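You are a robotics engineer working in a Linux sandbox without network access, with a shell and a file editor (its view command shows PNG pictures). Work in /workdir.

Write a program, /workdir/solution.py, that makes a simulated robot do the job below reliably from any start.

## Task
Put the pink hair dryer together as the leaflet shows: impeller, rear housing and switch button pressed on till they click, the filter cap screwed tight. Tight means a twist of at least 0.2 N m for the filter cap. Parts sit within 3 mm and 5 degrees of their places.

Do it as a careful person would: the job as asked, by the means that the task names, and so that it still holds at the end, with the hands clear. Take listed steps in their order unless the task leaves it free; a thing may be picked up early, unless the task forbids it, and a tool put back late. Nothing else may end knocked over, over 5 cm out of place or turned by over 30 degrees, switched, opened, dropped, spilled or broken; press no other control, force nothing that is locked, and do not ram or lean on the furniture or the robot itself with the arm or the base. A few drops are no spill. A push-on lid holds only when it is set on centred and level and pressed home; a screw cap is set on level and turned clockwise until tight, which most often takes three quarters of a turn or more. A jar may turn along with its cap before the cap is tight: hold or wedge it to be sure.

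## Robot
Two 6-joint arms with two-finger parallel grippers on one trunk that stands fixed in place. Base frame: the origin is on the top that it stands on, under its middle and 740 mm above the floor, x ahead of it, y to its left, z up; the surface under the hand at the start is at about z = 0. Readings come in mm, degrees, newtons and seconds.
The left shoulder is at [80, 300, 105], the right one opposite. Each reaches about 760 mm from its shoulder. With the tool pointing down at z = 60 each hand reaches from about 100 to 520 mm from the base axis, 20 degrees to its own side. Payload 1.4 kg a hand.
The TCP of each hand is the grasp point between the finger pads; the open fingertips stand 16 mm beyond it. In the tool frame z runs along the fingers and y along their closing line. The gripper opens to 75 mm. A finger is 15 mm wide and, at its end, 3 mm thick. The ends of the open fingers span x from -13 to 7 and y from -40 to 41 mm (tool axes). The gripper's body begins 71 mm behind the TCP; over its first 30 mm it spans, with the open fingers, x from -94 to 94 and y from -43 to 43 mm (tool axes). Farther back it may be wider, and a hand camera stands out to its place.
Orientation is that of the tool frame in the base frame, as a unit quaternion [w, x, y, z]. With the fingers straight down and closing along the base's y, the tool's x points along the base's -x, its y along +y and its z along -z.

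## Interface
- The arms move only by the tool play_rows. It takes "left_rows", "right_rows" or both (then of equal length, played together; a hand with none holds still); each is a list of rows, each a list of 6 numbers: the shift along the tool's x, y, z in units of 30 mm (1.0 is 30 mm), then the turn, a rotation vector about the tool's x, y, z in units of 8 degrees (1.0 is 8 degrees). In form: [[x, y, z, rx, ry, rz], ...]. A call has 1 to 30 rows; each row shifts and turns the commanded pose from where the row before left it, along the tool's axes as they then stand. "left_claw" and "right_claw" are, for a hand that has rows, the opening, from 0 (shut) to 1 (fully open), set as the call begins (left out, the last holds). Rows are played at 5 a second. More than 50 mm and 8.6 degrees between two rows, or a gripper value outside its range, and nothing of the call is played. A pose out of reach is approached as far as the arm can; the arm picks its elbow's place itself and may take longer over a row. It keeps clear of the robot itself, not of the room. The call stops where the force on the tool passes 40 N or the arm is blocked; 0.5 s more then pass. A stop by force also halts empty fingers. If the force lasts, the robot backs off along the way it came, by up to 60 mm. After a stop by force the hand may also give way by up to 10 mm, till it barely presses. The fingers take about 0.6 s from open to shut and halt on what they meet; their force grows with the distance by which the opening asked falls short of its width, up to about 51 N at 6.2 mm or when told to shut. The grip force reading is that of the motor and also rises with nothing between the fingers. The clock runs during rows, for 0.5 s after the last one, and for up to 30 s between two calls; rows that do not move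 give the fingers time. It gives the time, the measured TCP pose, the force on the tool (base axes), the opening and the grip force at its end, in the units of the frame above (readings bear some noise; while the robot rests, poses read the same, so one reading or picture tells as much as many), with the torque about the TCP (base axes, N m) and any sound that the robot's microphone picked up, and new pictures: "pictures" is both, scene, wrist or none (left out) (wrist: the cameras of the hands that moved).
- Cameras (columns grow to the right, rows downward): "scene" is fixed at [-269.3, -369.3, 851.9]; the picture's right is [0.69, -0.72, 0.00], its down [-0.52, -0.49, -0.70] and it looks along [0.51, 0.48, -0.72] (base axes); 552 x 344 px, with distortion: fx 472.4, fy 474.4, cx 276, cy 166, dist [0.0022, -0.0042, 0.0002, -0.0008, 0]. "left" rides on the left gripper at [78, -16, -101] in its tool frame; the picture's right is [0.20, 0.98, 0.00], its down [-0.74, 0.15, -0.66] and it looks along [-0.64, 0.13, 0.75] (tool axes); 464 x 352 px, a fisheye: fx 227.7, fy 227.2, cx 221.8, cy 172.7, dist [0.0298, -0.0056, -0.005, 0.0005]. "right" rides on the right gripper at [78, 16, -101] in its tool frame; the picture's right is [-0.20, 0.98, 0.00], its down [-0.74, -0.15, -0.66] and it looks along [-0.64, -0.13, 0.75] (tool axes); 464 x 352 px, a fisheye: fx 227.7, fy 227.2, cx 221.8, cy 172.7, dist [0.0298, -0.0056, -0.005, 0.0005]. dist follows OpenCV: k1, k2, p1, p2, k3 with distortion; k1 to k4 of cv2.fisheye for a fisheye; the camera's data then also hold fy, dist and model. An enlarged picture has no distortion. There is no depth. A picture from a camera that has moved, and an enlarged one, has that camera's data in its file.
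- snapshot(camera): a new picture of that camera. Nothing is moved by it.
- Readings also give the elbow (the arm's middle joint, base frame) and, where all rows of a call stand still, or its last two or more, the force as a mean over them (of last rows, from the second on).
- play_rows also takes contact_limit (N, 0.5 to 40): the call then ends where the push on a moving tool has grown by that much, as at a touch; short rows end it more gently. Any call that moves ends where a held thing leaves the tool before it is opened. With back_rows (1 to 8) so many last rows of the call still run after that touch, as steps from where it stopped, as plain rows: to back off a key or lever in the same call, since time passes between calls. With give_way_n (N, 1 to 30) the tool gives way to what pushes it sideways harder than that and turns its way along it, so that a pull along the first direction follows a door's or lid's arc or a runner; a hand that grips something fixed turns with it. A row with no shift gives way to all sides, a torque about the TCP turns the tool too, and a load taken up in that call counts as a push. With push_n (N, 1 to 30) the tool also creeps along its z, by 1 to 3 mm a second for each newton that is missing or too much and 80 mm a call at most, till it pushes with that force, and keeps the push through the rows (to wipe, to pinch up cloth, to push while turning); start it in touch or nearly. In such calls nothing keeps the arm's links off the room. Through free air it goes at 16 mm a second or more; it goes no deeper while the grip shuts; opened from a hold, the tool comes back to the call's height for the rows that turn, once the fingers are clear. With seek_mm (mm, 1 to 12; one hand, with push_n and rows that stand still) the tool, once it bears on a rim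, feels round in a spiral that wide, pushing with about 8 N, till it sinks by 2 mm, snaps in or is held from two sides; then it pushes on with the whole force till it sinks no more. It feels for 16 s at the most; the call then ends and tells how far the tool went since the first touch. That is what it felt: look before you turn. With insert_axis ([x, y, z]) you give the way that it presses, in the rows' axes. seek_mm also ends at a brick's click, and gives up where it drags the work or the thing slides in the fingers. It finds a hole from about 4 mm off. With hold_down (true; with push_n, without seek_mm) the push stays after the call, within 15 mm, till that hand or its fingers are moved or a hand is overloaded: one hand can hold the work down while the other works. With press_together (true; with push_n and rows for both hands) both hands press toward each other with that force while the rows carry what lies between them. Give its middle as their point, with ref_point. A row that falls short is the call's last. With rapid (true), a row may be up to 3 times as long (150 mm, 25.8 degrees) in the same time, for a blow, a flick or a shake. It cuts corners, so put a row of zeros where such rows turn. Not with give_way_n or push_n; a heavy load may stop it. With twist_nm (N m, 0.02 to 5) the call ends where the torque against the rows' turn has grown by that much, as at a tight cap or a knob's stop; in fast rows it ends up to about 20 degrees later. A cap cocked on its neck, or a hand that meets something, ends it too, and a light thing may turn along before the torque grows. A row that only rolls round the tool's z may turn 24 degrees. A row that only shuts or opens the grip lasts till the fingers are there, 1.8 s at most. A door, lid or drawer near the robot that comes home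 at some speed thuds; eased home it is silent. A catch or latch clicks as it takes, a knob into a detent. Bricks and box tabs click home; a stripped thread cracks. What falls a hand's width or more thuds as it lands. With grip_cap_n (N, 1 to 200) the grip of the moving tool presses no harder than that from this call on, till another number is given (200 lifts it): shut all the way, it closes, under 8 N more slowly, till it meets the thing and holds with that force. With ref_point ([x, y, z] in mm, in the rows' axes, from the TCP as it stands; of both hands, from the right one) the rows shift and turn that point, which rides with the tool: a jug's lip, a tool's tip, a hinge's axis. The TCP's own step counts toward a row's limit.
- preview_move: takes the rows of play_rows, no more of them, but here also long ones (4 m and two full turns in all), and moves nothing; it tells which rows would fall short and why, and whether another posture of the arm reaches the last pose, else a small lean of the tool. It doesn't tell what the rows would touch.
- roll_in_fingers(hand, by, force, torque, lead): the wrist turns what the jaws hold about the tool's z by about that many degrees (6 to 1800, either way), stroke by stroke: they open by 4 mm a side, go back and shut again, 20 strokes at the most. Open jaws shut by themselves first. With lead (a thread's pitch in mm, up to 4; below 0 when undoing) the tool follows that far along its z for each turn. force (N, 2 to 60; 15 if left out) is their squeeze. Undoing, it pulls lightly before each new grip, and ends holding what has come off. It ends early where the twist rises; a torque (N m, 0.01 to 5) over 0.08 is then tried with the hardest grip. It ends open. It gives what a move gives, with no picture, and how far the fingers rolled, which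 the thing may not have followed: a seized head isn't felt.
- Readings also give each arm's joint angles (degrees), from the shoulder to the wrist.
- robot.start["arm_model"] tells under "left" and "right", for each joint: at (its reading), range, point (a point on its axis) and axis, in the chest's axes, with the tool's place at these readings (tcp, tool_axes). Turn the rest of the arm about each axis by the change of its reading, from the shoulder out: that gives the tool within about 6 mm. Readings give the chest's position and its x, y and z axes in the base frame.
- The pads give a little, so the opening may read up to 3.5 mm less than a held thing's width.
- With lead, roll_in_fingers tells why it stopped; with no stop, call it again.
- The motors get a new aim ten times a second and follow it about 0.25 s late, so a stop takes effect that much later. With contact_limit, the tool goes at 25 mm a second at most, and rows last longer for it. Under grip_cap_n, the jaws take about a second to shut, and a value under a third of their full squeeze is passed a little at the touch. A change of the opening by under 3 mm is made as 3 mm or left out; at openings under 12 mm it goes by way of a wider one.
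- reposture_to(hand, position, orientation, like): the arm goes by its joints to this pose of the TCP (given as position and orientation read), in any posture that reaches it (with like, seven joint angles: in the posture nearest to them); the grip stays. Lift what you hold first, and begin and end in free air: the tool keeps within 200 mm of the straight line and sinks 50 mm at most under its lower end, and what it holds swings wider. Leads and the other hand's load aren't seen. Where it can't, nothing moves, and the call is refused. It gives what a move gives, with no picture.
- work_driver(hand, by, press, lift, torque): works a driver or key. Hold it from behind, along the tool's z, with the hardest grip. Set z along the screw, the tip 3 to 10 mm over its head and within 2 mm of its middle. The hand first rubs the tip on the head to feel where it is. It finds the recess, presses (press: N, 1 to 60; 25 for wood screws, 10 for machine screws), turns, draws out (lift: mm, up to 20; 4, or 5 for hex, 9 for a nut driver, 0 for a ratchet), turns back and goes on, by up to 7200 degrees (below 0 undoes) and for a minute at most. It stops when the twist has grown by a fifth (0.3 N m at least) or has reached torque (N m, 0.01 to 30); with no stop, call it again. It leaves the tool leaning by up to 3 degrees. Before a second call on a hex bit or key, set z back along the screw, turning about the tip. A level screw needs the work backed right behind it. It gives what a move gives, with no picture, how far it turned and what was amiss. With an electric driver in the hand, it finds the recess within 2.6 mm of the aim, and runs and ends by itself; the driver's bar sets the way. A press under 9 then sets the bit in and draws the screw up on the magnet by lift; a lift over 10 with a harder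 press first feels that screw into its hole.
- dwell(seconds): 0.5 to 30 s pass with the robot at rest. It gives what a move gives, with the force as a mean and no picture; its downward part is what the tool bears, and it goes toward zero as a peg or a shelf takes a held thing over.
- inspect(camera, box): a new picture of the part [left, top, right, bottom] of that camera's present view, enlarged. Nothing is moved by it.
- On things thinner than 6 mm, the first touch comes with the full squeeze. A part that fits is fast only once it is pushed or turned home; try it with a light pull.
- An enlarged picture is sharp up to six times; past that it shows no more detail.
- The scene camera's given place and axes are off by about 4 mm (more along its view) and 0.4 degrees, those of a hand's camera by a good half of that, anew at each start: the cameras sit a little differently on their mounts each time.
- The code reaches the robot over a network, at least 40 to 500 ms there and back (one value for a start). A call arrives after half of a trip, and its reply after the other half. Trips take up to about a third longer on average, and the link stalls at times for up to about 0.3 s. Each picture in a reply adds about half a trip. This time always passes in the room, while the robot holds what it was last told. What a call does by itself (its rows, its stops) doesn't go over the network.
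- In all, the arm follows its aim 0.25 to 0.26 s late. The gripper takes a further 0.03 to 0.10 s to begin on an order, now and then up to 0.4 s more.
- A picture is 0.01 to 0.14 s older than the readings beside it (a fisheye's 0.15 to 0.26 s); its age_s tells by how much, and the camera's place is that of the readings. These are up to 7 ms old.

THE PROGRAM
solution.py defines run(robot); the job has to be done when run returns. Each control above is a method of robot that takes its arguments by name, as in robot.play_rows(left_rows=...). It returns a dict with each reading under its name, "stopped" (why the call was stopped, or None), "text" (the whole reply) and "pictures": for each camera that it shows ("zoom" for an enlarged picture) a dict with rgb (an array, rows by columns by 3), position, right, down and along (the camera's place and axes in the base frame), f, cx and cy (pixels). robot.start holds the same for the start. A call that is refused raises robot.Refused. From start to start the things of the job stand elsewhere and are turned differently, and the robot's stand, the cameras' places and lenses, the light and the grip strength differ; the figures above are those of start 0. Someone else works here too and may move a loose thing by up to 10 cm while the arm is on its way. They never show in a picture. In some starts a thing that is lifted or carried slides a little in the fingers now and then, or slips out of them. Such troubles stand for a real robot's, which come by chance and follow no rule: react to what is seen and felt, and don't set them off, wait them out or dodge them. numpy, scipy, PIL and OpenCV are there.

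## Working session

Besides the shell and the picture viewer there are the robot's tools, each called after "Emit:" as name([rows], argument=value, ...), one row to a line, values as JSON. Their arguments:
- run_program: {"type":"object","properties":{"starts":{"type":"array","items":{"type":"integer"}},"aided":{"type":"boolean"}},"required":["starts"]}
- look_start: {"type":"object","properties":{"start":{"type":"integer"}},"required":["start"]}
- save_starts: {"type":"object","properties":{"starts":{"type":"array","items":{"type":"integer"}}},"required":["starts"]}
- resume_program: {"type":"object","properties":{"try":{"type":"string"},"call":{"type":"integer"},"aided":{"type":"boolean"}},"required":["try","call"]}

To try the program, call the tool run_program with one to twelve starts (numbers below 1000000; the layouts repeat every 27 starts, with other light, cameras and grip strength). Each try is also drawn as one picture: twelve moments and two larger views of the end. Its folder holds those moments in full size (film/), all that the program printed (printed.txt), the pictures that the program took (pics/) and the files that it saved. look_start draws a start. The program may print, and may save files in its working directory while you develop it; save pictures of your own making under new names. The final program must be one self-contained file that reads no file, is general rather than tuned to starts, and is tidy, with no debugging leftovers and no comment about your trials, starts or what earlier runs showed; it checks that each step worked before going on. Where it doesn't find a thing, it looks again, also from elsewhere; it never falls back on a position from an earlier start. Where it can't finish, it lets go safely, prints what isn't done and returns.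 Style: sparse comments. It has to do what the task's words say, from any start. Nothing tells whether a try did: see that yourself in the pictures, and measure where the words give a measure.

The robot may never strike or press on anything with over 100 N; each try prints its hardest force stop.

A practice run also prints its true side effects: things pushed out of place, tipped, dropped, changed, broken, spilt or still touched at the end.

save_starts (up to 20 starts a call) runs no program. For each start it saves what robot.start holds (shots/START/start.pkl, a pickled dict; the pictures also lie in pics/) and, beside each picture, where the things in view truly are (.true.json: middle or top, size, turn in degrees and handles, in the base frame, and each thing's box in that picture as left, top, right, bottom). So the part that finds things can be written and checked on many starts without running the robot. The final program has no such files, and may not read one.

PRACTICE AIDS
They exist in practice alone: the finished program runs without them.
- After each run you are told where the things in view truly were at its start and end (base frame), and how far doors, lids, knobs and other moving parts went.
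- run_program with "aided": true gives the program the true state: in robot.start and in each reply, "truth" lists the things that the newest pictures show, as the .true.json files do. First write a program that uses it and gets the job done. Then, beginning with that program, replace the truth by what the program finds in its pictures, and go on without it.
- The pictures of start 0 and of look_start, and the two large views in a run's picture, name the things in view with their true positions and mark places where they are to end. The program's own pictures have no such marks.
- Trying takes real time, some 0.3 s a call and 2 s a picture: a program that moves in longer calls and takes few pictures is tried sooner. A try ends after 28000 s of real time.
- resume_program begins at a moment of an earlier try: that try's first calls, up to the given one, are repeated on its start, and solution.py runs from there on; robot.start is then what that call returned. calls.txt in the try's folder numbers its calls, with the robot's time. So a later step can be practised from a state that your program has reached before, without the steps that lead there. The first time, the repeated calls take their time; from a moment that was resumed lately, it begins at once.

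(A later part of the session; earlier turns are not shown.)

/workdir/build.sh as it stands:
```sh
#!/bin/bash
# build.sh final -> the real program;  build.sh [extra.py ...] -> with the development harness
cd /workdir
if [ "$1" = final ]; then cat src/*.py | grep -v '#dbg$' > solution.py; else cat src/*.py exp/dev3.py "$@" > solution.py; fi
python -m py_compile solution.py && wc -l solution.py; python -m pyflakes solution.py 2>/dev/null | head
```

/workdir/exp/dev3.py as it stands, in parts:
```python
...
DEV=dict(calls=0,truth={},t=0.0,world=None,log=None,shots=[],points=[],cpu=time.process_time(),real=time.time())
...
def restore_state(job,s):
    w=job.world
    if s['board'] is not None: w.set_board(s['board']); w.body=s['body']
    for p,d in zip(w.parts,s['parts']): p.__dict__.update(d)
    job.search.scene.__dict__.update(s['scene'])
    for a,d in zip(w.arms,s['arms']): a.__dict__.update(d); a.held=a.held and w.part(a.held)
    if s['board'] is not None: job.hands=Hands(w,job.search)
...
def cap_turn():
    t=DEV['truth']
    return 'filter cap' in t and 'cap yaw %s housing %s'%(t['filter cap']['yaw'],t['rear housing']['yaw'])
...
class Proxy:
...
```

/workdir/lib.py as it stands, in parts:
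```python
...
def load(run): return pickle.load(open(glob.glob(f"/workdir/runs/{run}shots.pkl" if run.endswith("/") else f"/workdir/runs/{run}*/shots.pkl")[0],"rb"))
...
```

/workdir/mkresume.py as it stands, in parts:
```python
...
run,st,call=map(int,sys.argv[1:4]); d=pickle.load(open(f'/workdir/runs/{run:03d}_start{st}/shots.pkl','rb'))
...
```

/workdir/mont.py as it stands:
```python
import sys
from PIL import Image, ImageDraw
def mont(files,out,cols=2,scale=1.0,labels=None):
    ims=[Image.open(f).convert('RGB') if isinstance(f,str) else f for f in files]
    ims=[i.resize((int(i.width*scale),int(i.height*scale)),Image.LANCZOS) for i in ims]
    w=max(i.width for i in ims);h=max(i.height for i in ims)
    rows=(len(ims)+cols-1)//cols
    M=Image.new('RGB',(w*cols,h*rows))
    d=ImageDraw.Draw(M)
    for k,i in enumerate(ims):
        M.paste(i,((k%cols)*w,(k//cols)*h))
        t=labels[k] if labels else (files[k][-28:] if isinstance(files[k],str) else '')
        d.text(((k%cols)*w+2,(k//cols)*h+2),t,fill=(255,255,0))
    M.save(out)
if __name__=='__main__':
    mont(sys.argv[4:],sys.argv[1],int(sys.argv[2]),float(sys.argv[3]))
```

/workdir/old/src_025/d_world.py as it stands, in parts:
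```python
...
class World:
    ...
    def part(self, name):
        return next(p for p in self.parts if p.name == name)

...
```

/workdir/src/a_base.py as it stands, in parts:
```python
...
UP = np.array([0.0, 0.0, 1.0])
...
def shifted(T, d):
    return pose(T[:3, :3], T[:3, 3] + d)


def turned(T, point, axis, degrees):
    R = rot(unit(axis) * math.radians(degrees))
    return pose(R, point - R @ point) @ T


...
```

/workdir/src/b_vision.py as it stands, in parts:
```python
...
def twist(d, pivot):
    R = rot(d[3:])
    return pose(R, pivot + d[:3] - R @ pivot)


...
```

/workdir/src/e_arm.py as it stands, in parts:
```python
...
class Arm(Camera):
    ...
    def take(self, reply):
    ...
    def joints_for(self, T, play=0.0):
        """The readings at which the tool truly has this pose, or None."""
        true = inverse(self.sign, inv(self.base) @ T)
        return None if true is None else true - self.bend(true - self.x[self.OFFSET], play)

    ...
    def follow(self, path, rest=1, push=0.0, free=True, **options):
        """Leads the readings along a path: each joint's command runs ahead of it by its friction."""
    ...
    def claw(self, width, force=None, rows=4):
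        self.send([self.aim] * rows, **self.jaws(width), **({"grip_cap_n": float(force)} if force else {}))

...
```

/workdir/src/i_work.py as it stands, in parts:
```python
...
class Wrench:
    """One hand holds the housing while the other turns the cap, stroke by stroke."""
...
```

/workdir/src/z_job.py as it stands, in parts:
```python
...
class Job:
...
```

```bash
cd /workdir && cp -r src old/src_030; grep -E '!!|UNEXP' runs/030_*/log.txt | grep -v 'None snap' | cut -c1-200; for f in runs/030_*/log.txt runs/029_*/log.txt; do echo ${f:5:12} $(grep turned $f | tail -1 | cut -d' ' -f5-14| cut -c1-60); done; grep -E 'turned|  grip |on dryer|deep' runs/030_start108/log.txt | tail -28 | cut -c1-175
```

```text
runs/030_start111/log.txt:c108 p55   !! stopped in row 6 (left hand): the held thing left the tool; the commanded pose is now the measured one None
030_start101 turned 321.00 [0.08 0.13 0.24 0.33 0.36 0.41 0.44] [-3.61
030_start102 turned 327.00 [0.10 0.13 0.24 0.31 0.36 0.41 0.44] [-4.73
030_start103 turned 339.00 [0.09 0.23 0.25 0.40 0.38 0.40 0.45] [3.33
030_start104 turned 336.00 [0.28 0.33 0.37 0.42 0.36 0.45 0.43] [3.20
030_start105 turned 333.00 [0.12 0.17 0.23 0.36 0.38 0.40 0.43] [3.50
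030_start106 turned 324.00 [0.09 0.17 0.27 0.35 0.34 0.39 0.46] [-4.32
030_start108 turned 333.00 [0.12 0.12 0.23 0.31 0.36 0.40 0.39] [-4.44
030_start109 turned 330.00 [0.12 0.15 0.27 0.33 0.34 0.39 0.41] [3.33
030_start110 turned 330.00 [0.09 0.18 0.30 0.34 0.34 0.39 0.46] [-4.36
030_start111 turned 321.00 [0.12 0.14 0.22 0.29 0.35 0.40 0.48] [-4.64
030_start113 turned 330.00 [0.14 0.24 0.25 0.34 0.34 0.40 0.41] [-4.59
030_start114 turned 330.00 [0.10 0.23 0.30 0.31 0.37 0.40 0.40] [-3.96
029_start100 turned 330.00 [0.11 0.20 0.28 0.33 0.35 0.42 0.45] [3.07
029_start86/ turned 324.00 [0.08 0.08 0.19 0.25 0.35 0.38 0.42] [-4.10
029_start88/ turned 327.00 [0.22 0.27 0.32 0.34 0.36 0.41 0.42] [4.27
029_start89/ turned 327.00 [0.10 0.12 0.24 0.30 0.34 0.38 0.46] [3.48
029_start90/ turned 327.00 [0.13 0.13 0.18 0.26 0.36 0.39 0.40] [5.25
029_start92/ turned 330.00 [0.14 0.21 0.29 0.30 0.36 0.43 0.45] [-1.98
029_start94/ turned 321.00 [0.12 0.16 0.24 0.30 0.39 0.40 0.47] [-5.27
029_start95/ turned 324.00 [0.10 0.21 0.28 0.29 0.34 0.39 0.45] [-4.36
029_start96/ turned 327.00 [0.07 0.15 0.28 0.27 0.36 0.42 0.45] [-5.34
029_start97/ turned 330.00 [0.18 0.25 0.34 0.33 0.38 0.44 0.44] [-2.99
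029_start98/ turned 321.00 [0.10 0.10 0.17 0.28 0.33 0.38 0.40] [4.28
029_start99/ turned 327.00 [0.21 0.27 0.33 0.37 0.36 0.45 0.45] [-4.56
c438 p212   turned 30.00 [0.11 0.09 0.09 0.14 0.10] [-2.63 0.14 3.24] 58.60  (0.01 -0.02 0.01)
c443 p214   on dryer 0.85 AT [0.00 -0.15 141.7] [0.08 0.06] TRUE [0 -1 141.0] t0 body t0
c464 p220   grip 58.60 [1.28 -1.14 1.25] AT [0.00 0.00 141.7] [0.00 0.00] cap yaw 151.0 housing 75.0
c469 p220   turned 30.00 [0.13 0.07 0.09 0.10 0.13] [-3.57 0.36 0.25] 58.60 snap (-0.10 0.04 0.02)
c477 p221   grip 58.20 [0.12 -0.66 0.65] AT [0.00 0.00 141.3] [0.00 0.00] cap yaw 121.0 housing 75.0
c482 p221   turned 60.00 [0.10 0.13 0.13 0.10 0.15 0.12 0.12] [-3.23 0.42 -0.04] 58.20 snap (-0.10 0.11 0.03)
c495 p222   grip 58.40 [-0.99 -0.91 1.55] AT [0.00 0.00 141.0] [0.00 0.00] cap yaw 91.0 housing 75.0
c500 p222   turned 90.00 [0.12 0.12 0.13 0.10 0.08 0.11 0.11] [-3.84 0.85 1.11] 58.40 snap (-0.09 0.11 0.00)
c510 p223   grip 58.70 [-0.15 -0.16 0.36] AT [0.00 0.00 140.7] [0.00 0.00] cap yaw 61.0 housing 75.0
c515 p223   turned 120.00 [0.11 0.11 0.15 0.09 0.12 0.09 0.13] [-4.20 0.78 0.02] 58.60 snap (-0.10 0.24 0.07)
c525 p224   grip 58.30 [-0.74 -0.36 0.19] AT [0.00 0.00 140.3] [0.00 0.00] cap yaw 31.0 housing 75.0
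c530 p224   turned 150.00 [0.09 0.13 0.11 0.14 0.15 0.13 0.08] [-3.31 0.76 1.33] 58.20 snap (0.02 -0.05 0.00)
c543 p225   grip 58.60 [-0.48 -0.53 0.82] AT [0.00 0.00 140.0] [0.00 0.00] cap yaw 2.0 housing 75.0
c548 p225   turned 180.00 [0.13 0.08 0.10 0.08 0.16 0.12 0.11] [-3.59 0.13 0.89] 58.60 snap (-0.05 0.12 0.07)
c561 p226   grip 58.60 [-0.33 -1.41 0.58] AT [0.00 0.00 139.7] [0.00 0.00] cap yaw -28.0 housing 75.0
c566 p226   turned 210.00 [0.12 0.11 0.13 0.12 0.10 0.12 0.11] [-3.49 1.01 1.19] 58.60 snap (-0.03 0.07 0.09)
c579 p227   grip 58.20 [0.18 -0.06 0.37] AT [0.00 0.00 139.3] [0.00 0.00] cap yaw -57.0 housing 74.0
c584 p227   turned 240.00 [0.12 0.11 0.08 0.12 0.09 0.15 0.11] [-4.06 1.76 0.03] 58.20 snap (-0.11 0.18 0.04)
c597 p228   grip 58.60 [0.58 -0.63 0.85] AT [0.00 0.00 139.0] [0.00 0.00] cap yaw -86.0 housing 75.0
c602 p228   turned 270.00 [0.15 0.11 0.13 0.09 0.12 0.12 0.10] [-2.96 1.36 0.06] 58.60 snap (-0.08 0.04 -0.10)
c612 p229   grip 58.60 [-0.10 -0.73 -0.13] AT [0.00 0.00 138.7] [0.00 0.00] cap yaw -115.0 housing 75.0
c617 p229   turned 300.00 [0.12 0.10 0.10 0.09 0.09 0.07 0.12] [-3.42 0.14 0.48] 58.60 snap (-0.04 0.14 0.08)
c624 p230   grip 58.20 [-0.92 -0.36 -0.47] AT [0.00 0.00 138.3] [0.00 0.00] cap yaw -144.0 housing 74.0
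c630 p230   turned 330.00 [0.12 0.12 0.12 0.23 0.31 0.36 0.40] [-4.76 -0.81 0.03] 58.20 snap (-0.10 0.32 -0.21)
c643 p231   grip 58.40 [-0.68 -0.25 -0.36] AT [0.00 0.00 138.0] [0.00 0.00] cap yaw -173.0 housing 74.0
c644 p231   turned 333.00 [0.12 0.12 0.23 0.31 0.36 0.40 0.39] [-4.44 -0.97 0.50] 58.40 snap (-0.04 0.20 -0.32)
c680 p244   deep [1.50 -1.81 1.78] AT [0.05 -0.60 60.6] [0.15 -0.01] TRUE [0 -1 63.0] t1 body t0
c689 p246   on dryer 0.73 AT [-0.28 0.22 59.9] [0.31 0.07] TRUE [0 -1 60.0] t0 body t0
```

```bash
cd /workdir && grep -n -B5 -A3 "TROUBLE.*left arm" runs/030_start106/log.txt | cut -c1-230
```

```text
367-c366 p183    look 0.91 (0.75 0.77 0.93) [-1.47 0.93 3.83 -0.57 0.31 0.01] tilt 0/0 err [2.30 -1.76 -1.57]
368-c368 p184    look 0.86 (0.70 0.66 0.89) [-1.07 -0.71 0.69 -0.37 0.34 0.04] tilt 0/0 err [0.83 -0.83 2.26]
369-c370 p185    look 0.84 (0.69 0.63 0.87) [-0.01 0.23 0.12 -0.39 0.41 0.04] tilt 0/0 err [-0.24 -1.55 2.94]
370-c370 p185     miss [-2.43 -1.21 -4.98] 0.17 [0.00 0.00]
371-c371 p185     miss [0.29 -0.91 -2.01] 0.19 [0.00 0.00]
372:c372 p185 TROUBLE the left arm stopped: left hand out of reach, approached as far as the arm can: row 1 (row 1: the arm would meet the robot's body; short by 5.0 mm and 1.0 degrees)
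373-c376 p185     short [-15.2 1.10 -0.09 -1.89 -12.5 -9.99] [0.56 1.01 0.99 1.11 0.81 0.72]
374-c377 p186    sight left 0.64 205.31 0.19 [-0.23 0.26 0.08 -0.03 -0.13 0.00]
375-c378 p186     short [-4.49 0.76 -0.62 0.00 -3.18 -1.40] [0.43 0.71 0.98 0.97 0.74 0.60]
--
379-c382 p188     short [-0.37 -0.49 -0.08 0.31 -1.41 -1.50] [0.37 0.70 0.95 0.97 0.80 0.63]
380-c383 p189    sight right 0.60 161.15 0.65 [-0.71 -0.36 -0.51 -0.07 0.18 0.02]
381-c383 p189 -- checkpoint t=487 cpu=50 real=684
382-c383 p189 FETCH filter cap (1.37 left h14 lean20 world20 az61 open75 cost1.3) False
383-c385 p190    sight right 0.65 173.77 3.58 [-1.82 1.31 -0.90 0.28 0.47 0.32]
384:c385 p190 TROUBLE no free way for the left arm
385-c386 p190     short [2.81 -0.33 -0.51 0.35 0.08 -0.03] [0.38 0.66 0.93 0.96 0.80 0.64]
386-c387 p191    sight right 0.59 161.16 0.51 [-0.66 -0.15 -0.30 0.07 0.20 -0.11]
387-c387 p191 -- checkpoint t=494 cpu=52 real=691
--
389-c388 p191     short [-2.15 0.46 0.62 -1.34 -1.24 -0.09] [0.43 0.63 0.89 0.94 0.80 0.64]
390-c389 p192    sight right 0.69 182.01 0.94 [-1.27 1.05 -0.33 0.17 0.16 -0.00]
391-c391 p193    sight left 0.90 31.80 0.37 [0.68 -0.77 -0.28 -0.15 -0.12 0.06]
392-c394 p196    look 0.90 (0.73 0.75 0.93) [1.60 -0.25 -0.95 -0.61 0.15 0.01] tilt 0/0 err [-0.25 -1.32 3.06]
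393-c396 p197    look 0.85 (0.70 0.72 0.89) [-0.67 -0.06 0.40 -0.59 0.21 0.00] tilt 0/0 err [1.35 -1.57 2.11]
394:c397 p197 TROUBLE the left arm stopped: left hand out of reach, approached as far as the arm can: row 4 (row 4: the arm would meet the robot's body; short by 4.0 mm and 1.0 degrees)
395-c401 p197     short [-4.51 1.00 -0.78 -0.68 -4.09 -3.10] [0.66 0.98 0.99 1.08 0.82 0.71]
396-c402 p198    sight left 0.63 206.16 0.16 [-0.00 0.07 0.16 -0.02 -0.15 -0.03]
397-c403 p198     short [2.12 -1.09 -0.00 1.31 2.14 0.87] [0.47 0.60 0.85 0.91 0.78 0.63]
```

```bash
cd /workdir && cat mkresume.py && cat > mk2.py <<'E'
from lib import *
import base64
d=load('030_start108/'); st=d['shots'][231]['state']
open('/tmp/undo.py','w').write('''
import base64
STATE=pickle.loads(base64.b64decode(%r))
def run(robot):
    DEV['log']=open('log.txt','w'); proxy=Proxy(robot); st=dict(robot.start); st['pictures']={}
    for c in('left','right','scene'):
        r=proxy.snapshot(camera=c); st['pictures'][c]=r['pictures'][c]; st.update({k:v for k,v in r.items() if k!='pictures'})
    proxy.start=st; job=Job(proxy); restore_state(job,STATE)
    for a in job.world.arms: a.take(st); a.aim=a.q.copy()
    w=Wrench(job.hands,job.world.part('filter cap')); arm=w.arm
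    arm.claw(75,rows=6); proxy.dwell(seconds=5); arm.claw(0,40,rows=8)
    start=arm.tool; out=[]
    for a in range(2,62,2):
        path=[arm.joints_for(shifted(turned(start,w.axis,UP,b),UP*4*b/360),arm.way) for b in (a-1,a)]
        arm.follow(path,rest=2,free=False); t=w.twist(); h=arm.reply[w.holder.side+'_wrist_torque'][2]
        if a%%6==0: proxy.snapshot(camera='scene')
        print(a,'%%.2f holder %%.2f'%%(t,h),cap_turn() if a%%6==0 else '')
'''%base64.b64encode(pickle.dumps(st)))
E
python mk2.py && ./build.sh /tmp/undo.py; sed -n 642,648p runs/030_start108/calls.txt | cut -c1-200
```

```text
# mkresume.py RUN START CALL -> /tmp/resume.py (state at the checkpoint at that call)
import sys,pickle,base64,zlib
run,st,call=map(int,sys.argv[1:4]); d=pickle.load(open(f'/workdir/runs/{run:03d}_start{st}/shots.pkl','rb'))
p=[p for p in d['points'] if p[0]==call][-1]
open('/tmp/resume.py','w').write('import base64,zlib\nRESUME=pickle.loads(zlib.decompress(base64.b64decode(%r)))\n'%base64.b64encode(zlib.compress(pickle.dumps(p))))
2560 solution.py
642 857.7 s play_rows
643 860.4 s play_rows
644 862.1 s play_rows
645 863.4 s play_rows
646 865.0 s play_rows
647 867.1 s play_rows
648 869.8 s play_rows
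```

Emit:
resume_program(try="030_start108", call=645, aided=true)

```text
start 108: the program ran to its end; ended at 922 s after 46 calls; force stops 0; side effects: hd back is still touched; hd lid is still touched; picture: runs/031_start108/film.png
truly, at the start (base frame, mm): mica liner middle [291.0, 229.0, 44.0], turned -167.0 degrees; heater core middle [419.0, 418.0, 22.0], turned 8.0 degrees; dryer motor middle [138.0, 96.0, 37.0], turned 136.0 degrees; lint filter middle [262.0, -185.0, 18.0], turned -46.0 degrees; dryer impeller middle [144.0, 180.0, 25.0], turned 166.0 degrees; rear housing middle [382.0, 30.0, 52.0], turned 85.0 degrees; filter cap middle [389.0, -171.0, 24.0], turned 158.0 degrees; switch button middle [128.0, -23.0, 22.0], turned 6.0 degrees; dryer body middle [281.0, 79.0, 55.0], turned -94.0 degrees; dryer board middle [297.0, 96.0, 30.0], turned -94.0 degrees; dryer leaflet middle [561.0, 79.0, 133.0], turned -94.0 degrees
truly, at the end (base frame, mm): rear housing middle [284.0, 134.0, 126.0], turned 75.0 degrees; filter cap middle [284.0, 134.0, 164.0], turned -116.0 degrees; switch button middle [128.0, -23.0, 22.0], turned 6.0 degrees; dryer body middle [281.0, 78.0, 56.0], turned -93.0 degrees; dryer board middle [297.0, 96.0, 30.0], turned -94.0 degrees; dryer leaflet middle [561.0, 79.0, 133.0], turned -94.0 degrees
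2 -0.40 holder 0.28 
4 -0.33 holder 0.24 
6 -0.36 holder 0.23 cap yaw -170.0 housing 74.0
8 -0.32 holder 0.25 
10 -0.27 holder 0.19 
12 -0.27 holder 0.16 cap yaw -164.0 housing 74.0
14 -0.21 holder 0.18 
16 -0.22 holder 0.12 
18 -0.13 holder 0.10 cap yaw -157.0 housing 74.0
20 -0.13 holder 0.03 
22 -0.11 holder 0.09 
24 -0.12 holder 0.02 cap yaw -150.0 housing 74.0
26 -0.11 holder 0.05 
28 -0.12 holder 0.02 
30 -0.12 holder 0.03 cap yaw -145.0 housing 74.0
32 -0.15 holder 0.03 
34 -0.10 holder 0.03 
36 -0.11 holder 0.03 cap yaw -138.0 housing 74.0
38 -0.08 holder -0.01 
40 -0.08 holder 0.02 
42 -0.16 holder 0.00 cap yaw -132.0 housing 74.0
44 -0.13 holder -0.01 
46 -0.12 holder -0.02 
48 -0.11 holder 0.00 cap yaw -126.0 housing 74.0
50 -0.12 holder 0.07 
52 -0.13 holder 0.03 
54 -0.11 holder 0.09 cap yaw -120.0 housing 74.0
56 -0.13 holder 0.04 
58 -0.55 holder 0.48 
60 -0.91 holder 0.73 cap yaw -116.0 housing 75.0
```

```bash
cd /workdir && ./build.sh final && cp solution.py old/final_032.py && grep -n '#' solution.py | cut -c1-170; grep -n -w -E 'open|truth|note|keep|DEV|pickle|dbg' solution.py | cut -c1-120; head -22 solution.py; tail -12 solution.py; python -c "
import runpy; g=runpy.run_path('solution.py'); print(g['run'])"
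```

```text
2420 solution.py
18:# ---------------------------------------------------------------- geometry
99:# ---------------------------------------------------------------- arm kinematics
176:# ---------------------------------------------------------------- fitting shapes to pictures
478:# ---------------------------------------------------------------- the things of the job
536:    tubes: list             # (outer r, inner r, from z, to z) that fill its room
537:    paint: dict             # its materials, the main one first
538:    clarity: float          # the share of its edges that a picture usually bears out
539:    grips: list             # the first is for putting it in
541:    mouth: float            # heights of its underside in the body's frame: where it enters,
542:    release: float          # where the fingers' travel ends
543:    seat: float             # and where it belongs
548:    hue: float = 0.6        # the share of its outline that should show its paint
549:    fold: int = 0           # its count of blades or plates
550:    lying: float = 90       # its tilt when it has fallen over
552:    crown: tuple = None     # (r, z) of the spot to push on, if not the middle of its top
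554:    state: str = "lost"     # or loose, held, set (on the dryer, but not yet fast), home
620:WALL = [box(-1500, 1500, 358, 900, -100, 1500), box(-1500, 1500, 342, 900, 150, 1500)]     # and what hangs on it
672:# ---------------------------------------------------------------- what is where
840:# ---------------------------------------------------------------- cameras and arms
995:    # where the arm truly is
1103:    # pictures
1133:    # room
1182:    # motion
1309:                self.must(self.follow([before], rest=0, free=False))        # or a joint may yet slip on
1352:# ---------------------------------------------------------------- finding things
1376:# Brightness, blueness and redness of each material against the board's own colour: means, then spreads.
1540:# ---------------------------------------------------------------- planning grasps
1761:# ---------------------------------------------------------------- looking round
1912:# ---------------------------------------------------------------- handling the parts
2044:    # at the dryer
2139:            if dipped is not None and self.entered(part):       # it had caught after all, and has raised the dryer
2149:                if more and (z > part.mouth + 0.6 or math.hypot(x, y) < 0.8):       # the shoulder may have stuck
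2348:# ---------------------------------------------------------------- the job
741:        """Whether a catch was heard to spring open, and has not clicked shut since."""
1040:        keep = np.ones(36)
1041:        keep[self.REST] = math.exp(-0.1 - degrees / 25)
1042:        self.x *= keep
1043:        self.P = self.P * np.outer(keep, keep)
1044:        self.P[self.REST, self.REST] += np.diag((1 - keep[self.REST] ** 2) * self.REST_SPREAD ** 2)
1067:        keep = np.eye(36) - gain @ J
1068:        P = keep @ self.P @ keep.T + gain @ np.linalg.inv(np.linalg.inv(C) + fit.H) @ gain.T
2311:        """Grips the cap, turns it and swings back open."""
"""Puts the hair dryer together: liner, heater, motor, impeller, rear housing, lint filter, cap, button.

Things are found by fitting their edges to pictures. Units are mm, degrees and newtons; poses are 4 x 4 matrices.
"""
import itertools
import math
from collections import namedtuple
from dataclasses import dataclass
from functools import lru_cache

import cv2
import numpy as np
from scipy.spatial import ConvexHull
from scipy.spatial.distance import cdist
from scipy.spatial.transform import Rotation


# ---------------------------------------------------------------- geometry

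UP = np.array([0.0, 0.0, 1.0])


    def finish(self):
        if self.hands:
            self.recover()
        self.rest()


def run(robot):
    job = Job(robot)
    job.attempt(job.work)
    job.finish()
    left = [p.name for p in job.world.parts if p.state != "home"]
    print("Not done: %s." % ", ".join(left) if left else "The hair dryer is put together.")
<function run at 0x7ffbcae711c0>
```

```bash
cd /workdir && wc -l solution.py && cmp solution.py old/final_032.py && echo same && python -c "import solution; print('ok')" && grep -n "open(\|truth\|pickle" solution.py | head
```

```text
2420 solution.py
same
ok
```

Emit:
run_program(starts=[26,1001,1002,1003,1004,1005,1006,1007,1008,1009,1010,1011])

```text
start 26: the program ran to its end; ended at 804 s after 700 calls; force stops 0; side effects: none; picture: runs/032_start26/film.png
truly, at the start (base frame, mm): mica liner middle [356.0, 299.0, 44.0], turned -149.0 degrees; heater core middle [493.0, 304.0, 43.0], turned -135.0 degrees; dryer motor middle [294.0, 206.0, 37.0], turned 123.0 degrees; lint filter middle [237.0, -103.0, 22.0], turned -156.0 degrees; dryer impeller middle [425.0, 377.0, 25.0], turned -98.0 degrees; rear housing middle [390.0, 17.0, 52.0], turned -139.0 degrees; filter cap middle [216.0, 33.0, 24.0], turned -166.0 degrees; switch button middle [131.0, 202.0, 9.0], turned 161.0 degrees; dryer body middle [354.0, 138.0, 55.0], turned -139.0 degrees; dryer board middle [377.0, 138.0, 30.0], turned -139.0 degrees; dryer leaflet middle [551.0, -61.0, 133.0], turned -139.0 degrees
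truly, at the end (base frame, mm): mica liner middle [396.0, 176.0, 56.0], turned -170.0 degrees; heater core middle [395.0, 176.0, 55.0], turned -156.0 degrees; dryer motor middle [397.0, 175.0, 109.0], turned 117.0 degrees; dryer impeller middle [396.0, 176.0, 133.0], turned -134.0 degrees; rear housing middle [396.0, 175.0, 124.0], turned -115.0 degrees; filter cap middle [396.0, 175.0, 161.0], turned -122.0 degrees; switch button middle [332.0, 119.0, 82.0], turned -38.0 degrees; dryer body middle [353.0, 137.0, 55.0], turned -139.0 degrees; dryer board middle [377.0, 138.0, 30.0], turned -139.0 degrees
The hair dryer is put together.

start 1001: the program ran to its end; ended at 811 s after 706 calls; force stops 0; side effects: none; picture: runs/032_start1001/film.png
truly, at the start (base frame, mm): mica liner middle [479.0, 403.0, 44.0], turned 140.0 degrees; heater core middle [322.0, 203.0, 43.0], turned -126.0 degrees; dryer motor middle [506.0, 277.0, 37.0], turned 149.0 degrees; lint filter middle [516.0, 152.0, 22.0], turned 81.0 degrees; dryer impeller middle [262.0, 127.0, 25.0], turned 47.0 degrees; rear housing middle [337.0, -103.0, 52.0], turned -131.0 degrees; filter cap middle [203.0, -36.0, 24.0], turned 1.0 degrees; switch button middle [375.0, 285.0, 22.0], turned -117.0 degrees; dryer body middle [382.0, 127.0, 55.0], turned -132.0 degrees; dryer board middle [405.0, 130.0, 30.0], turned -132.0 degrees; dryer leaflet middle [603.0, -45.0, 133.0], turned -132.0 degrees
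truly, at the end (base frame, mm): mica liner middle [421.0, 170.0, 56.0], turned 105.0 degrees; heater core middle [421.0, 170.0, 55.0], turned -131.0 degrees; dryer motor middle [421.0, 170.0, 109.0], turned 129.0 degrees; lint filter middle [422.0, 170.0, 160.0], turned 59.0 degrees; dryer impeller middle [422.0, 170.0, 133.0], turned 72.0 degrees; rear housing middle [421.0, 170.0, 124.0], turned -92.0 degrees; filter cap middle [421.0, 170.0, 161.0], turned 47.0 degrees; switch button middle [364.0, 107.0, 82.0], turned -159.0 degrees; dryer body middle [382.0, 127.0, 55.0], turned -132.0 degrees; dryer board middle [405.0, 130.0, 30.0], turned -132.0 degrees
The hair dryer is put together.

start 1002: the program ran to its end; ended at 923 s after 710 calls; force stops 0; side effects: none; picture: runs/032_start1002/film.png
truly, at the start (base frame, mm): mica liner middle [246.0, 149.0, 44.0], turned 84.0 degrees; heater core middle [179.0, 95.0, 43.0], turned 103.0 degrees; dryer motor middle [168.0, -21.0, 37.0], turned 27.0 degrees; lint filter middle [482.0, 178.0, 22.0], turned 87.0 degrees; dryer impeller middle [272.0, -81.0, 21.0], turned -23.0 degrees; rear housing middle [345.0, 199.0, 52.0], turned 71.0 degrees; filter cap middle [670.0, 113.0, 24.0], turned 30.0 degrees; switch button middle [367.0, -111.0, 8.0], turned 33.0 degrees; dryer leaflet middle [390.0, 360.0, 133.0], turned 1.0 degrees; dryer body middle [414.0, 81.0, 55.0], turned 1.0 degrees; dryer board middle [396.0, 96.0, 30.0], turned 1.0 degrees
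truly, at the end (base frame, mm): mica liner middle [357.0, 79.0, 56.0], turned 125.0 degrees; lint filter middle [357.0, 80.0, 159.0], turned 70.0 degrees; rear housing middle [357.0, 79.0, 124.0], turned 48.0 degrees; filter cap middle [357.0, 79.0, 161.0], turned 15.0 degrees; switch button middle [442.0, 82.0, 82.0], turned 62.0 degrees; dryer body middle [415.0, 81.0, 55.0], turned 2.0 degrees; dryer leaflet middle [390.0, 360.0, 133.0], turned 1.0 degrees; dryer board middle [396.0, 96.0, 30.0], turned 1.0 degrees
The hair dryer is put together.

start 1003: the program ran to its end; ended at 975 s after 718 calls; force stops 0; side effects: none; picture: runs/032_start1003/film.png
truly, at the start (base frame, mm): mica liner middle [87.0, 40.0, 25.0], turned 55.0 degrees; heater core middle [268.0, -159.0, 43.0], turned 164.0 degrees; dryer motor middle [278.0, -42.0, 37.0], turned 2.0 degrees; lint filter middle [650.0, -205.0, 22.0], turned 34.0 degrees; dryer impeller middle [177.0, -85.0, 25.0], turned 134.0 degrees; rear housing middle [480.0, -49.0, 52.0], turned 92.0 degrees; filter cap middle [585.0, -138.0, 24.0], turned 129.0 degrees; switch button middle [308.0, -197.0, 22.0], turned -155.0 degrees; dryer body middle [394.0, -129.0, 55.0], turned -38.0 degrees; dryer board middle [389.0, -106.0, 30.0], turned -38.0 degrees; dryer leaflet middle [542.0, 114.0, 133.0], turned -38.0 degrees
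truly, at the end (base frame, mm): lint filter middle [348.0, -95.0, 159.0], turned 47.0 degrees; rear housing middle [348.0, -94.0, 124.0], turned 82.0 degrees; filter cap middle [348.0, -94.0, 161.0], turned -174.0 degrees; switch button middle [415.0, -146.0, 82.0], turned -102.0 degrees; dryer body middle [394.0, -129.0, 55.0], turned -38.0 degrees; dryer board middle [389.0, -106.0, 30.0], turned -38.0 degrees
Trouble: the right arm stopped: stopped in row 26 (right hand): the held thing left the tool; the commanded pose is now the measured one.
The hair dryer is put together.

start 1004: the program ran to its end; ended at 988 s after 713 calls; force stops 0; side effects: none; picture: runs/032_start1004/film.png
truly, at the start (base frame, mm): mica liner middle [633.0, 270.0, 44.0], turned 36.0 degrees; heater core middle [424.0, 268.0, 43.0], turned -65.0 degrees; dryer motor middle [518.0, 266.0, 37.0], turned -31.0 degrees; lint filter middle [414.0, 134.0, 22.0], turned 64.0 degrees; dryer impeller middle [539.0, 376.0, 20.0], turned 131.0 degrees; rear housing middle [131.0, -37.0, 47.0], turned 45.0 degrees; filter cap middle [204.0, -75.0, 24.0], turned 53.0 degrees; switch button middle [142.0, 92.0, 22.0], turned 128.0 degrees; dryer body middle [326.0, 161.0, 55.0], turned -133.0 degrees; dryer board middle [349.0, 164.0, 30.0], turned -133.0 degrees; dryer leaflet middle [549.0, -15.0, 133.0], turned -132.0 degrees
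truly, at the end (base frame, mm): mica liner middle [365.0, 203.0, 56.0], turned 21.0 degrees; heater core middle [365.0, 204.0, 55.0], turned -82.0 degrees; dryer motor middle [366.0, 203.0, 109.0], turned -32.0 degrees; lint filter middle [364.0, 203.0, 159.0], turned 64.0 degrees; dryer impeller middle [367.0, 203.0, 133.0], turned 82.0 degrees; rear housing middle [365.0, 203.0, 124.0], turned 132.0 degrees; filter cap middle [365.0, 203.0, 161.0], turned 117.0 degrees; switch button middle [308.0, 141.0, 82.0], turned 131.0 degrees; dryer body middle [326.0, 161.0, 55.0], turned -133.0 degrees; dryer board middle [349.0, 164.0, 30.0], turned -133.0 degrees
The hair dryer is put together.

start 1005: the program ran to its end; ended at 925 s after 751 calls; force stops 0; side effects: none; picture: runs/032_start1005/film.png
truly, at the start (base frame, mm): mica liner middle [248.0, 205.0, 44.0], turned 76.0 degrees; heater core middle [479.0, 364.0, 43.0], turned -22.0 degrees; dryer motor middle [469.0, 197.0, 37.0], turned 121.0 degrees; lint filter middle [262.0, -134.0, 22.0], turned -162.0 degrees; dryer impeller middle [682.0, 204.0, 22.0], turned -77.0 degrees; rear housing middle [344.0, -33.0, 52.0], turned -28.0 degrees; filter cap middle [127.0, -24.0, 20.0], turned 108.0 degrees; switch button middle [354.0, 295.0, 22.0], turned -172.0 degrees; dryer body middle [347.0, 133.0, 55.0], turned -139.0 degrees; dryer board middle [370.0, 133.0, 30.0], turned -139.0 degrees; dryer leaflet middle [543.0, -68.0, 133.0], turned -139.0 degrees
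truly, at the end (base frame, mm): mica liner middle [390.0, 170.0, 56.0], turned 56.0 degrees; heater core middle [389.0, 171.0, 55.0], turned -60.0 degrees; dryer motor middle [390.0, 170.0, 109.0], turned 112.0 degrees; lint filter middle [389.0, 170.0, 160.0], turned -125.0 degrees; dryer impeller middle [389.0, 171.0, 133.0], turned -131.0 degrees; rear housing middle [390.0, 170.0, 124.0], turned -5.0 degrees; filter cap middle [390.0, 170.0, 161.0], turned -162.0 degrees; switch button middle [325.0, 115.0, 82.0], turned 152.0 degrees; dryer body middle [346.0, 132.0, 55.0], turned -140.0 degrees; dryer board middle [370.0, 133.0, 30.0], turned -139.0 degrees
Trouble: the left arm stopped: stopped in row 6 (left hand): the held thing left the tool; the commanded pose is now the measured one.
Trouble: the filter cap is no longer where it was.
Trouble: the filter cap is no longer where it was.
The hair dryer is put together.

start 1006: the program ran to its end; ended at 1009 s after 738 calls; force stops 0; side effects: none; picture: runs/032_start1006/film.png
truly, at the start (base frame, mm): mica liner middle [152.0, -201.0, 44.0], turned -139.0 degrees; heater core middle [89.0, 29.0, 21.0], turned 59.0 degrees; dryer motor middle [103.0, -99.0, 37.0], turned 54.0 degrees; lint filter middle [341.0, -43.0, 22.0], turned 6.0 degrees; dryer impeller middle [336.0, -281.0, 25.0], turned -71.0 degrees; rear housing middle [477.0, -130.0, 52.0], turned -39.0 degrees; filter cap middle [544.0, -223.0, 24.0], turned -155.0 degrees; switch button middle [251.0, -125.0, 22.0], turned 110.0 degrees; dryer body middle [364.0, -186.0, 55.0], turned -39.0 degrees; dryer board middle [360.0, -163.0, 30.0], turned -39.0 degrees; dryer leaflet middle [518.0, 51.0, 133.0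], turned -39.0 degrees
truly, at the end (base frame, mm): lint filter middle [320.0, -150.0, 159.0], turned 36.0 degrees; rear housing middle [319.0, -150.0, 124.0], turned -54.0 degrees; filter cap middle [319.0, -150.0, 161.0], turned -107.0 degrees; switch button middle [385.0, -204.0, 82.0], turned -168.0 degrees; dryer body middle [364.0, -186.0, 55.0], turned -39.0 degrees; dryer board middle [360.0, -163.0, 30.0], turned -39.0 degrees
truly, parts that move: door lever turns from 0 (shut) to 40 (open) degrees: -0 at the start, -0 to -0 on the way, -0 at the end
Trouble: the dryer impeller is no longer where it was.
Trouble: the dryer impeller is no longer where it was.
The hair dryer is put together.

start 1007: the program ran to its end; ended at 865 s after 607 calls; force stops 0; side effects: none; picture: runs/032_start1007/film.png
truly, at the start (base frame, mm): mica liner middle [295.0, 87.0, 44.0], turned -156.0 degrees; heater core middle [324.0, -220.0, 43.0], turned -142.0 degrees; dryer motor middle [317.0, -335.0, 31.0], turned 116.0 degrees; lint filter middle [360.0, -27.0, 22.0], turned -145.0 degrees; dryer impeller middle [163.0, -175.0, 25.0], turned 177.0 degrees; rear housing middle [452.0, -89.0, 52.0], turned -15.0 degrees; filter cap middle [595.0, -244.0, 24.0], turned 77.0 degrees; switch button middle [247.0, -108.0, 22.0], turned 52.0 degrees; dryer body middle [375.0, -164.0, 55.0], turned -41.0 degrees; dryer board middle [372.0, -141.0, 30.0], turned -41.0 degrees; dryer leaflet middle [546.0, 58.0, 133.0], turned -41.0 degrees
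truly, at the end (base frame, mm): mica liner middle [330.0, -127.0, 56.0], turned 176.0 degrees; heater core middle [331.0, -126.0, 55.0], turned -124.0 degrees; lint filter middle [331.0, -127.0, 159.0], turned -97.0 degrees; rear housing middle [331.0, -127.0, 124.0], turned -42.0 degrees; filter cap middle [331.0, -127.0, 161.0], turned 100.0 degrees; switch button middle [395.0, -182.0, 82.0], turned 96.0 degrees; dryer body middle [375.0, -164.0, 55.0], turned -41.0 degrees; dryer board middle [372.0, -141.0, 30.0], turned -41.0 degrees
The hair dryer is put together.

start 1008: the program ran to its end; ended at 800 s after 707 calls; force stops 0; side effects: none; picture: runs/032_start1008/film.png
truly, at the start (base frame, mm): mica liner middle [323.0, -168.0, 44.0], turned -70.0 degrees; heater core middle [150.0, -11.0, 43.0], turned 49.0 degrees; dryer motor middle [237.0, -20.0, 37.0], turned -124.0 degrees; lint filter middle [670.0, -205.0, 22.0], turned 33.0 degrees; dryer impeller middle [399.0, -223.0, 25.0], turned 54.0 degrees; rear housing middle [476.0, -40.0, 52.0], turned 77.0 degrees; filter cap middle [629.0, -127.0, 24.0], turned -28.0 degrees; switch button middle [310.0, -75.0, 22.0], turned 110.0 degrees; dryer body middle [426.0, -121.0, 55.0], turned -41.0 degrees; dryer board middle [423.0, -98.0, 30.0], turned -41.0 degrees; dryer leaflet middle [595.0, 102.0, 133.0], turned -41.0 degrees
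truly, at the end (base frame, mm): dryer motor middle [382.0, -83.0, 109.0], turned 178.0 degrees; lint filter middle [383.0, -83.0, 159.0], turned 47.0 degrees; rear housing middle [383.0, -84.0, 124.0], turned 49.0 degrees; filter cap middle [383.0, -84.0, 161.0], turned -33.0 degrees; switch button middle [447.0, -138.0, 82.0], turned 149.0 degrees; dryer body middle [426.0, -121.0, 55.0], turned -40.0 degrees; dryer board middle [423.0, -98.0, 30.0], turned -41.0 degrees
Trouble: the dryer motor is no longer where it was.
Trouble: the fingers missed the lint filter.
Trouble: the lint filter is no longer where it was.
The hair dryer is put together.

start 1009: the program ran to its end; ended at 847 s after 644 calls; force stops 0; side effects: none; picture: runs/032_start1009/film.png
truly, at the start (base frame, mm): mica liner middle [173.0, 33.0, 44.0], turned -47.0 degrees; heater core middle [131.0, 158.0, 43.0], turned -98.0 degrees; dryer motor middle [269.0, 73.0, 37.0], turned 74.0 degrees; lint filter middle [680.0, 203.0, 17.0], turned 126.0 degrees; dryer impeller middle [286.0, 172.0, 25.0], turned 149.0 degrees; rear housing middle [485.0, 200.0, 52.0], turned -47.0 degrees; filter cap middle [571.0, 71.0, 24.0], turned -123.0 degrees; switch button middle [433.0, -32.0, 22.0], turned 3.0 degrees; dryer leaflet middle [388.0, 362.0, 133.0], turned 2.0 degrees; dryer body middle [416.0, 83.0, 55.0], turned 2.0 degrees; dryer board middle [398.0, 97.0, 30.0], turned 2.0 degrees
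truly, at the end (base frame, mm): dryer motor middle [358.0, 80.0, 109.0], turned 83.0 degrees; lint filter middle [358.0, 81.0, 159.0], turned 96.0 degrees; dryer impeller middle [359.0, 81.0, 133.0], turned 142.0 degrees; rear housing middle [358.0, 80.0, 124.0], turned -68.0 degrees; filter cap middle [358.0, 80.0, 161.0], turned -108.0 degrees; switch button middle [443.0, 83.0, 82.0], turned -48.0 degrees; dryer body middle [416.0, 82.0, 55.0], turned 2.0 degrees; dryer board middle [398.0, 97.0, 30.0], turned 2.0 degrees; dryer leaflet middle [388.0, 362.0, 133.0], turned 2.0 degrees
The hair dryer is put together.

start 1010: the program ran to its end; ended at 1080 s after 695 calls; force stops 0; side effects: none; picture: runs/032_start1010/film.png
truly, at the start (base frame, mm): mica liner middle [696.0, 226.0, 26.0], turned -99.0 degrees; heater core middle [407.0, 418.0, 43.0], turned -125.0 degrees; dryer motor middle [316.0, 258.0, 37.0], turned 21.0 degrees; lint filter middle [198.0, -100.0, 17.0], turned 101.0 degrees; dryer impeller middle [481.0, 361.0, 25.0], turned 108.0 degrees; rear housing middle [455.0, 116.0, 52.0], turned -128.0 degrees; filter cap middle [179.0, 16.0, 24.0], turned 168.0 degrees; switch button middle [433.0, 244.0, 22.0], turned 130.0 degrees; dryer body middle [329.0, 145.0, 55.0], turned -133.0 degrees; dryer board middle [352.0, 148.0, 30.0], turned -133.0 degrees; dryer leaflet middle [549.0, -34.0, 133.0], turned -132.0 degrees
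truly, at the end (base frame, mm): mica liner middle [367.0, 187.0, 56.0], turned 7.0 degrees; heater core middle [367.0, 188.0, 55.0], turned -176.0 degrees; dryer motor middle [368.0, 187.0, 109.0], turned 16.0 degrees; lint filter middle [368.0, 186.0, 159.0], turned 140.0 degrees; dryer impeller middle [369.0, 187.0, 133.0], turned 72.0 degrees; rear housing middle [368.0, 187.0, 124.0], turned -134.0 degrees; filter cap middle [368.0, 187.0, 161.0], turned -149.0 degrees; switch button middle [310.0, 125.0, 82.0], turned 30.0 degrees; dryer body middle [328.0, 144.0, 55.0], turned -133.0 degrees; dryer board middle [352.0, 148.0, 30.0], turned -133.0 degrees
The hair dryer is put together.

start 1011: the program ran to its end; ended at 681 s after 573 calls; force stops 0; side effects: none; picture: runs/032_start1011/film.png
truly, at the start (base frame, mm): mica liner middle [356.0, 66.0, 44.0], turned -142.0 degrees; dryer motor middle [170.0, 40.0, 37.0], turned 142.0 degrees; lint filter middle [590.0, -173.0, 22.0], turned -29.0 degrees; dryer impeller middle [259.0, 11.0, 25.0], turned -165.0 degrees; rear housing middle [501.0, -84.0, 52.0], turned -39.0 degrees; filter cap middle [494.0, -233.0, 24.0], turned 63.0 degrees; dryer body middle [388.0, -140.0, 55.0], turned -39.0 degrees; dryer board middle [384.0, -118.0, 30.0], turned -39.0 degrees; dryer leaflet middle [551.0, 88.0, 133.0], turned -39.0 degrees
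truly, at the end (base frame, mm): mica liner middle [344.0, -105.0, 56.0], turned -148.0 degrees; lint filter middle [344.0, -105.0, 159.0], turned 21.0 degrees; dryer impeller middle [345.0, -103.0, 133.0], turned 168.0 degrees; rear housing middle [345.0, -105.0, 124.0], turned -34.0 degrees; filter cap middle [345.0, -105.0, 161.0], turned 164.0 degrees; switch button middle [410.0, -158.0, 82.0], turned -79.0 degrees; dryer body middle [389.0, -141.0, 55.0], turned -39.0 degrees; dryer board middle [384.0, -118.0, 30.0], turned -39.0 degrees
The hair dryer is put together.
```

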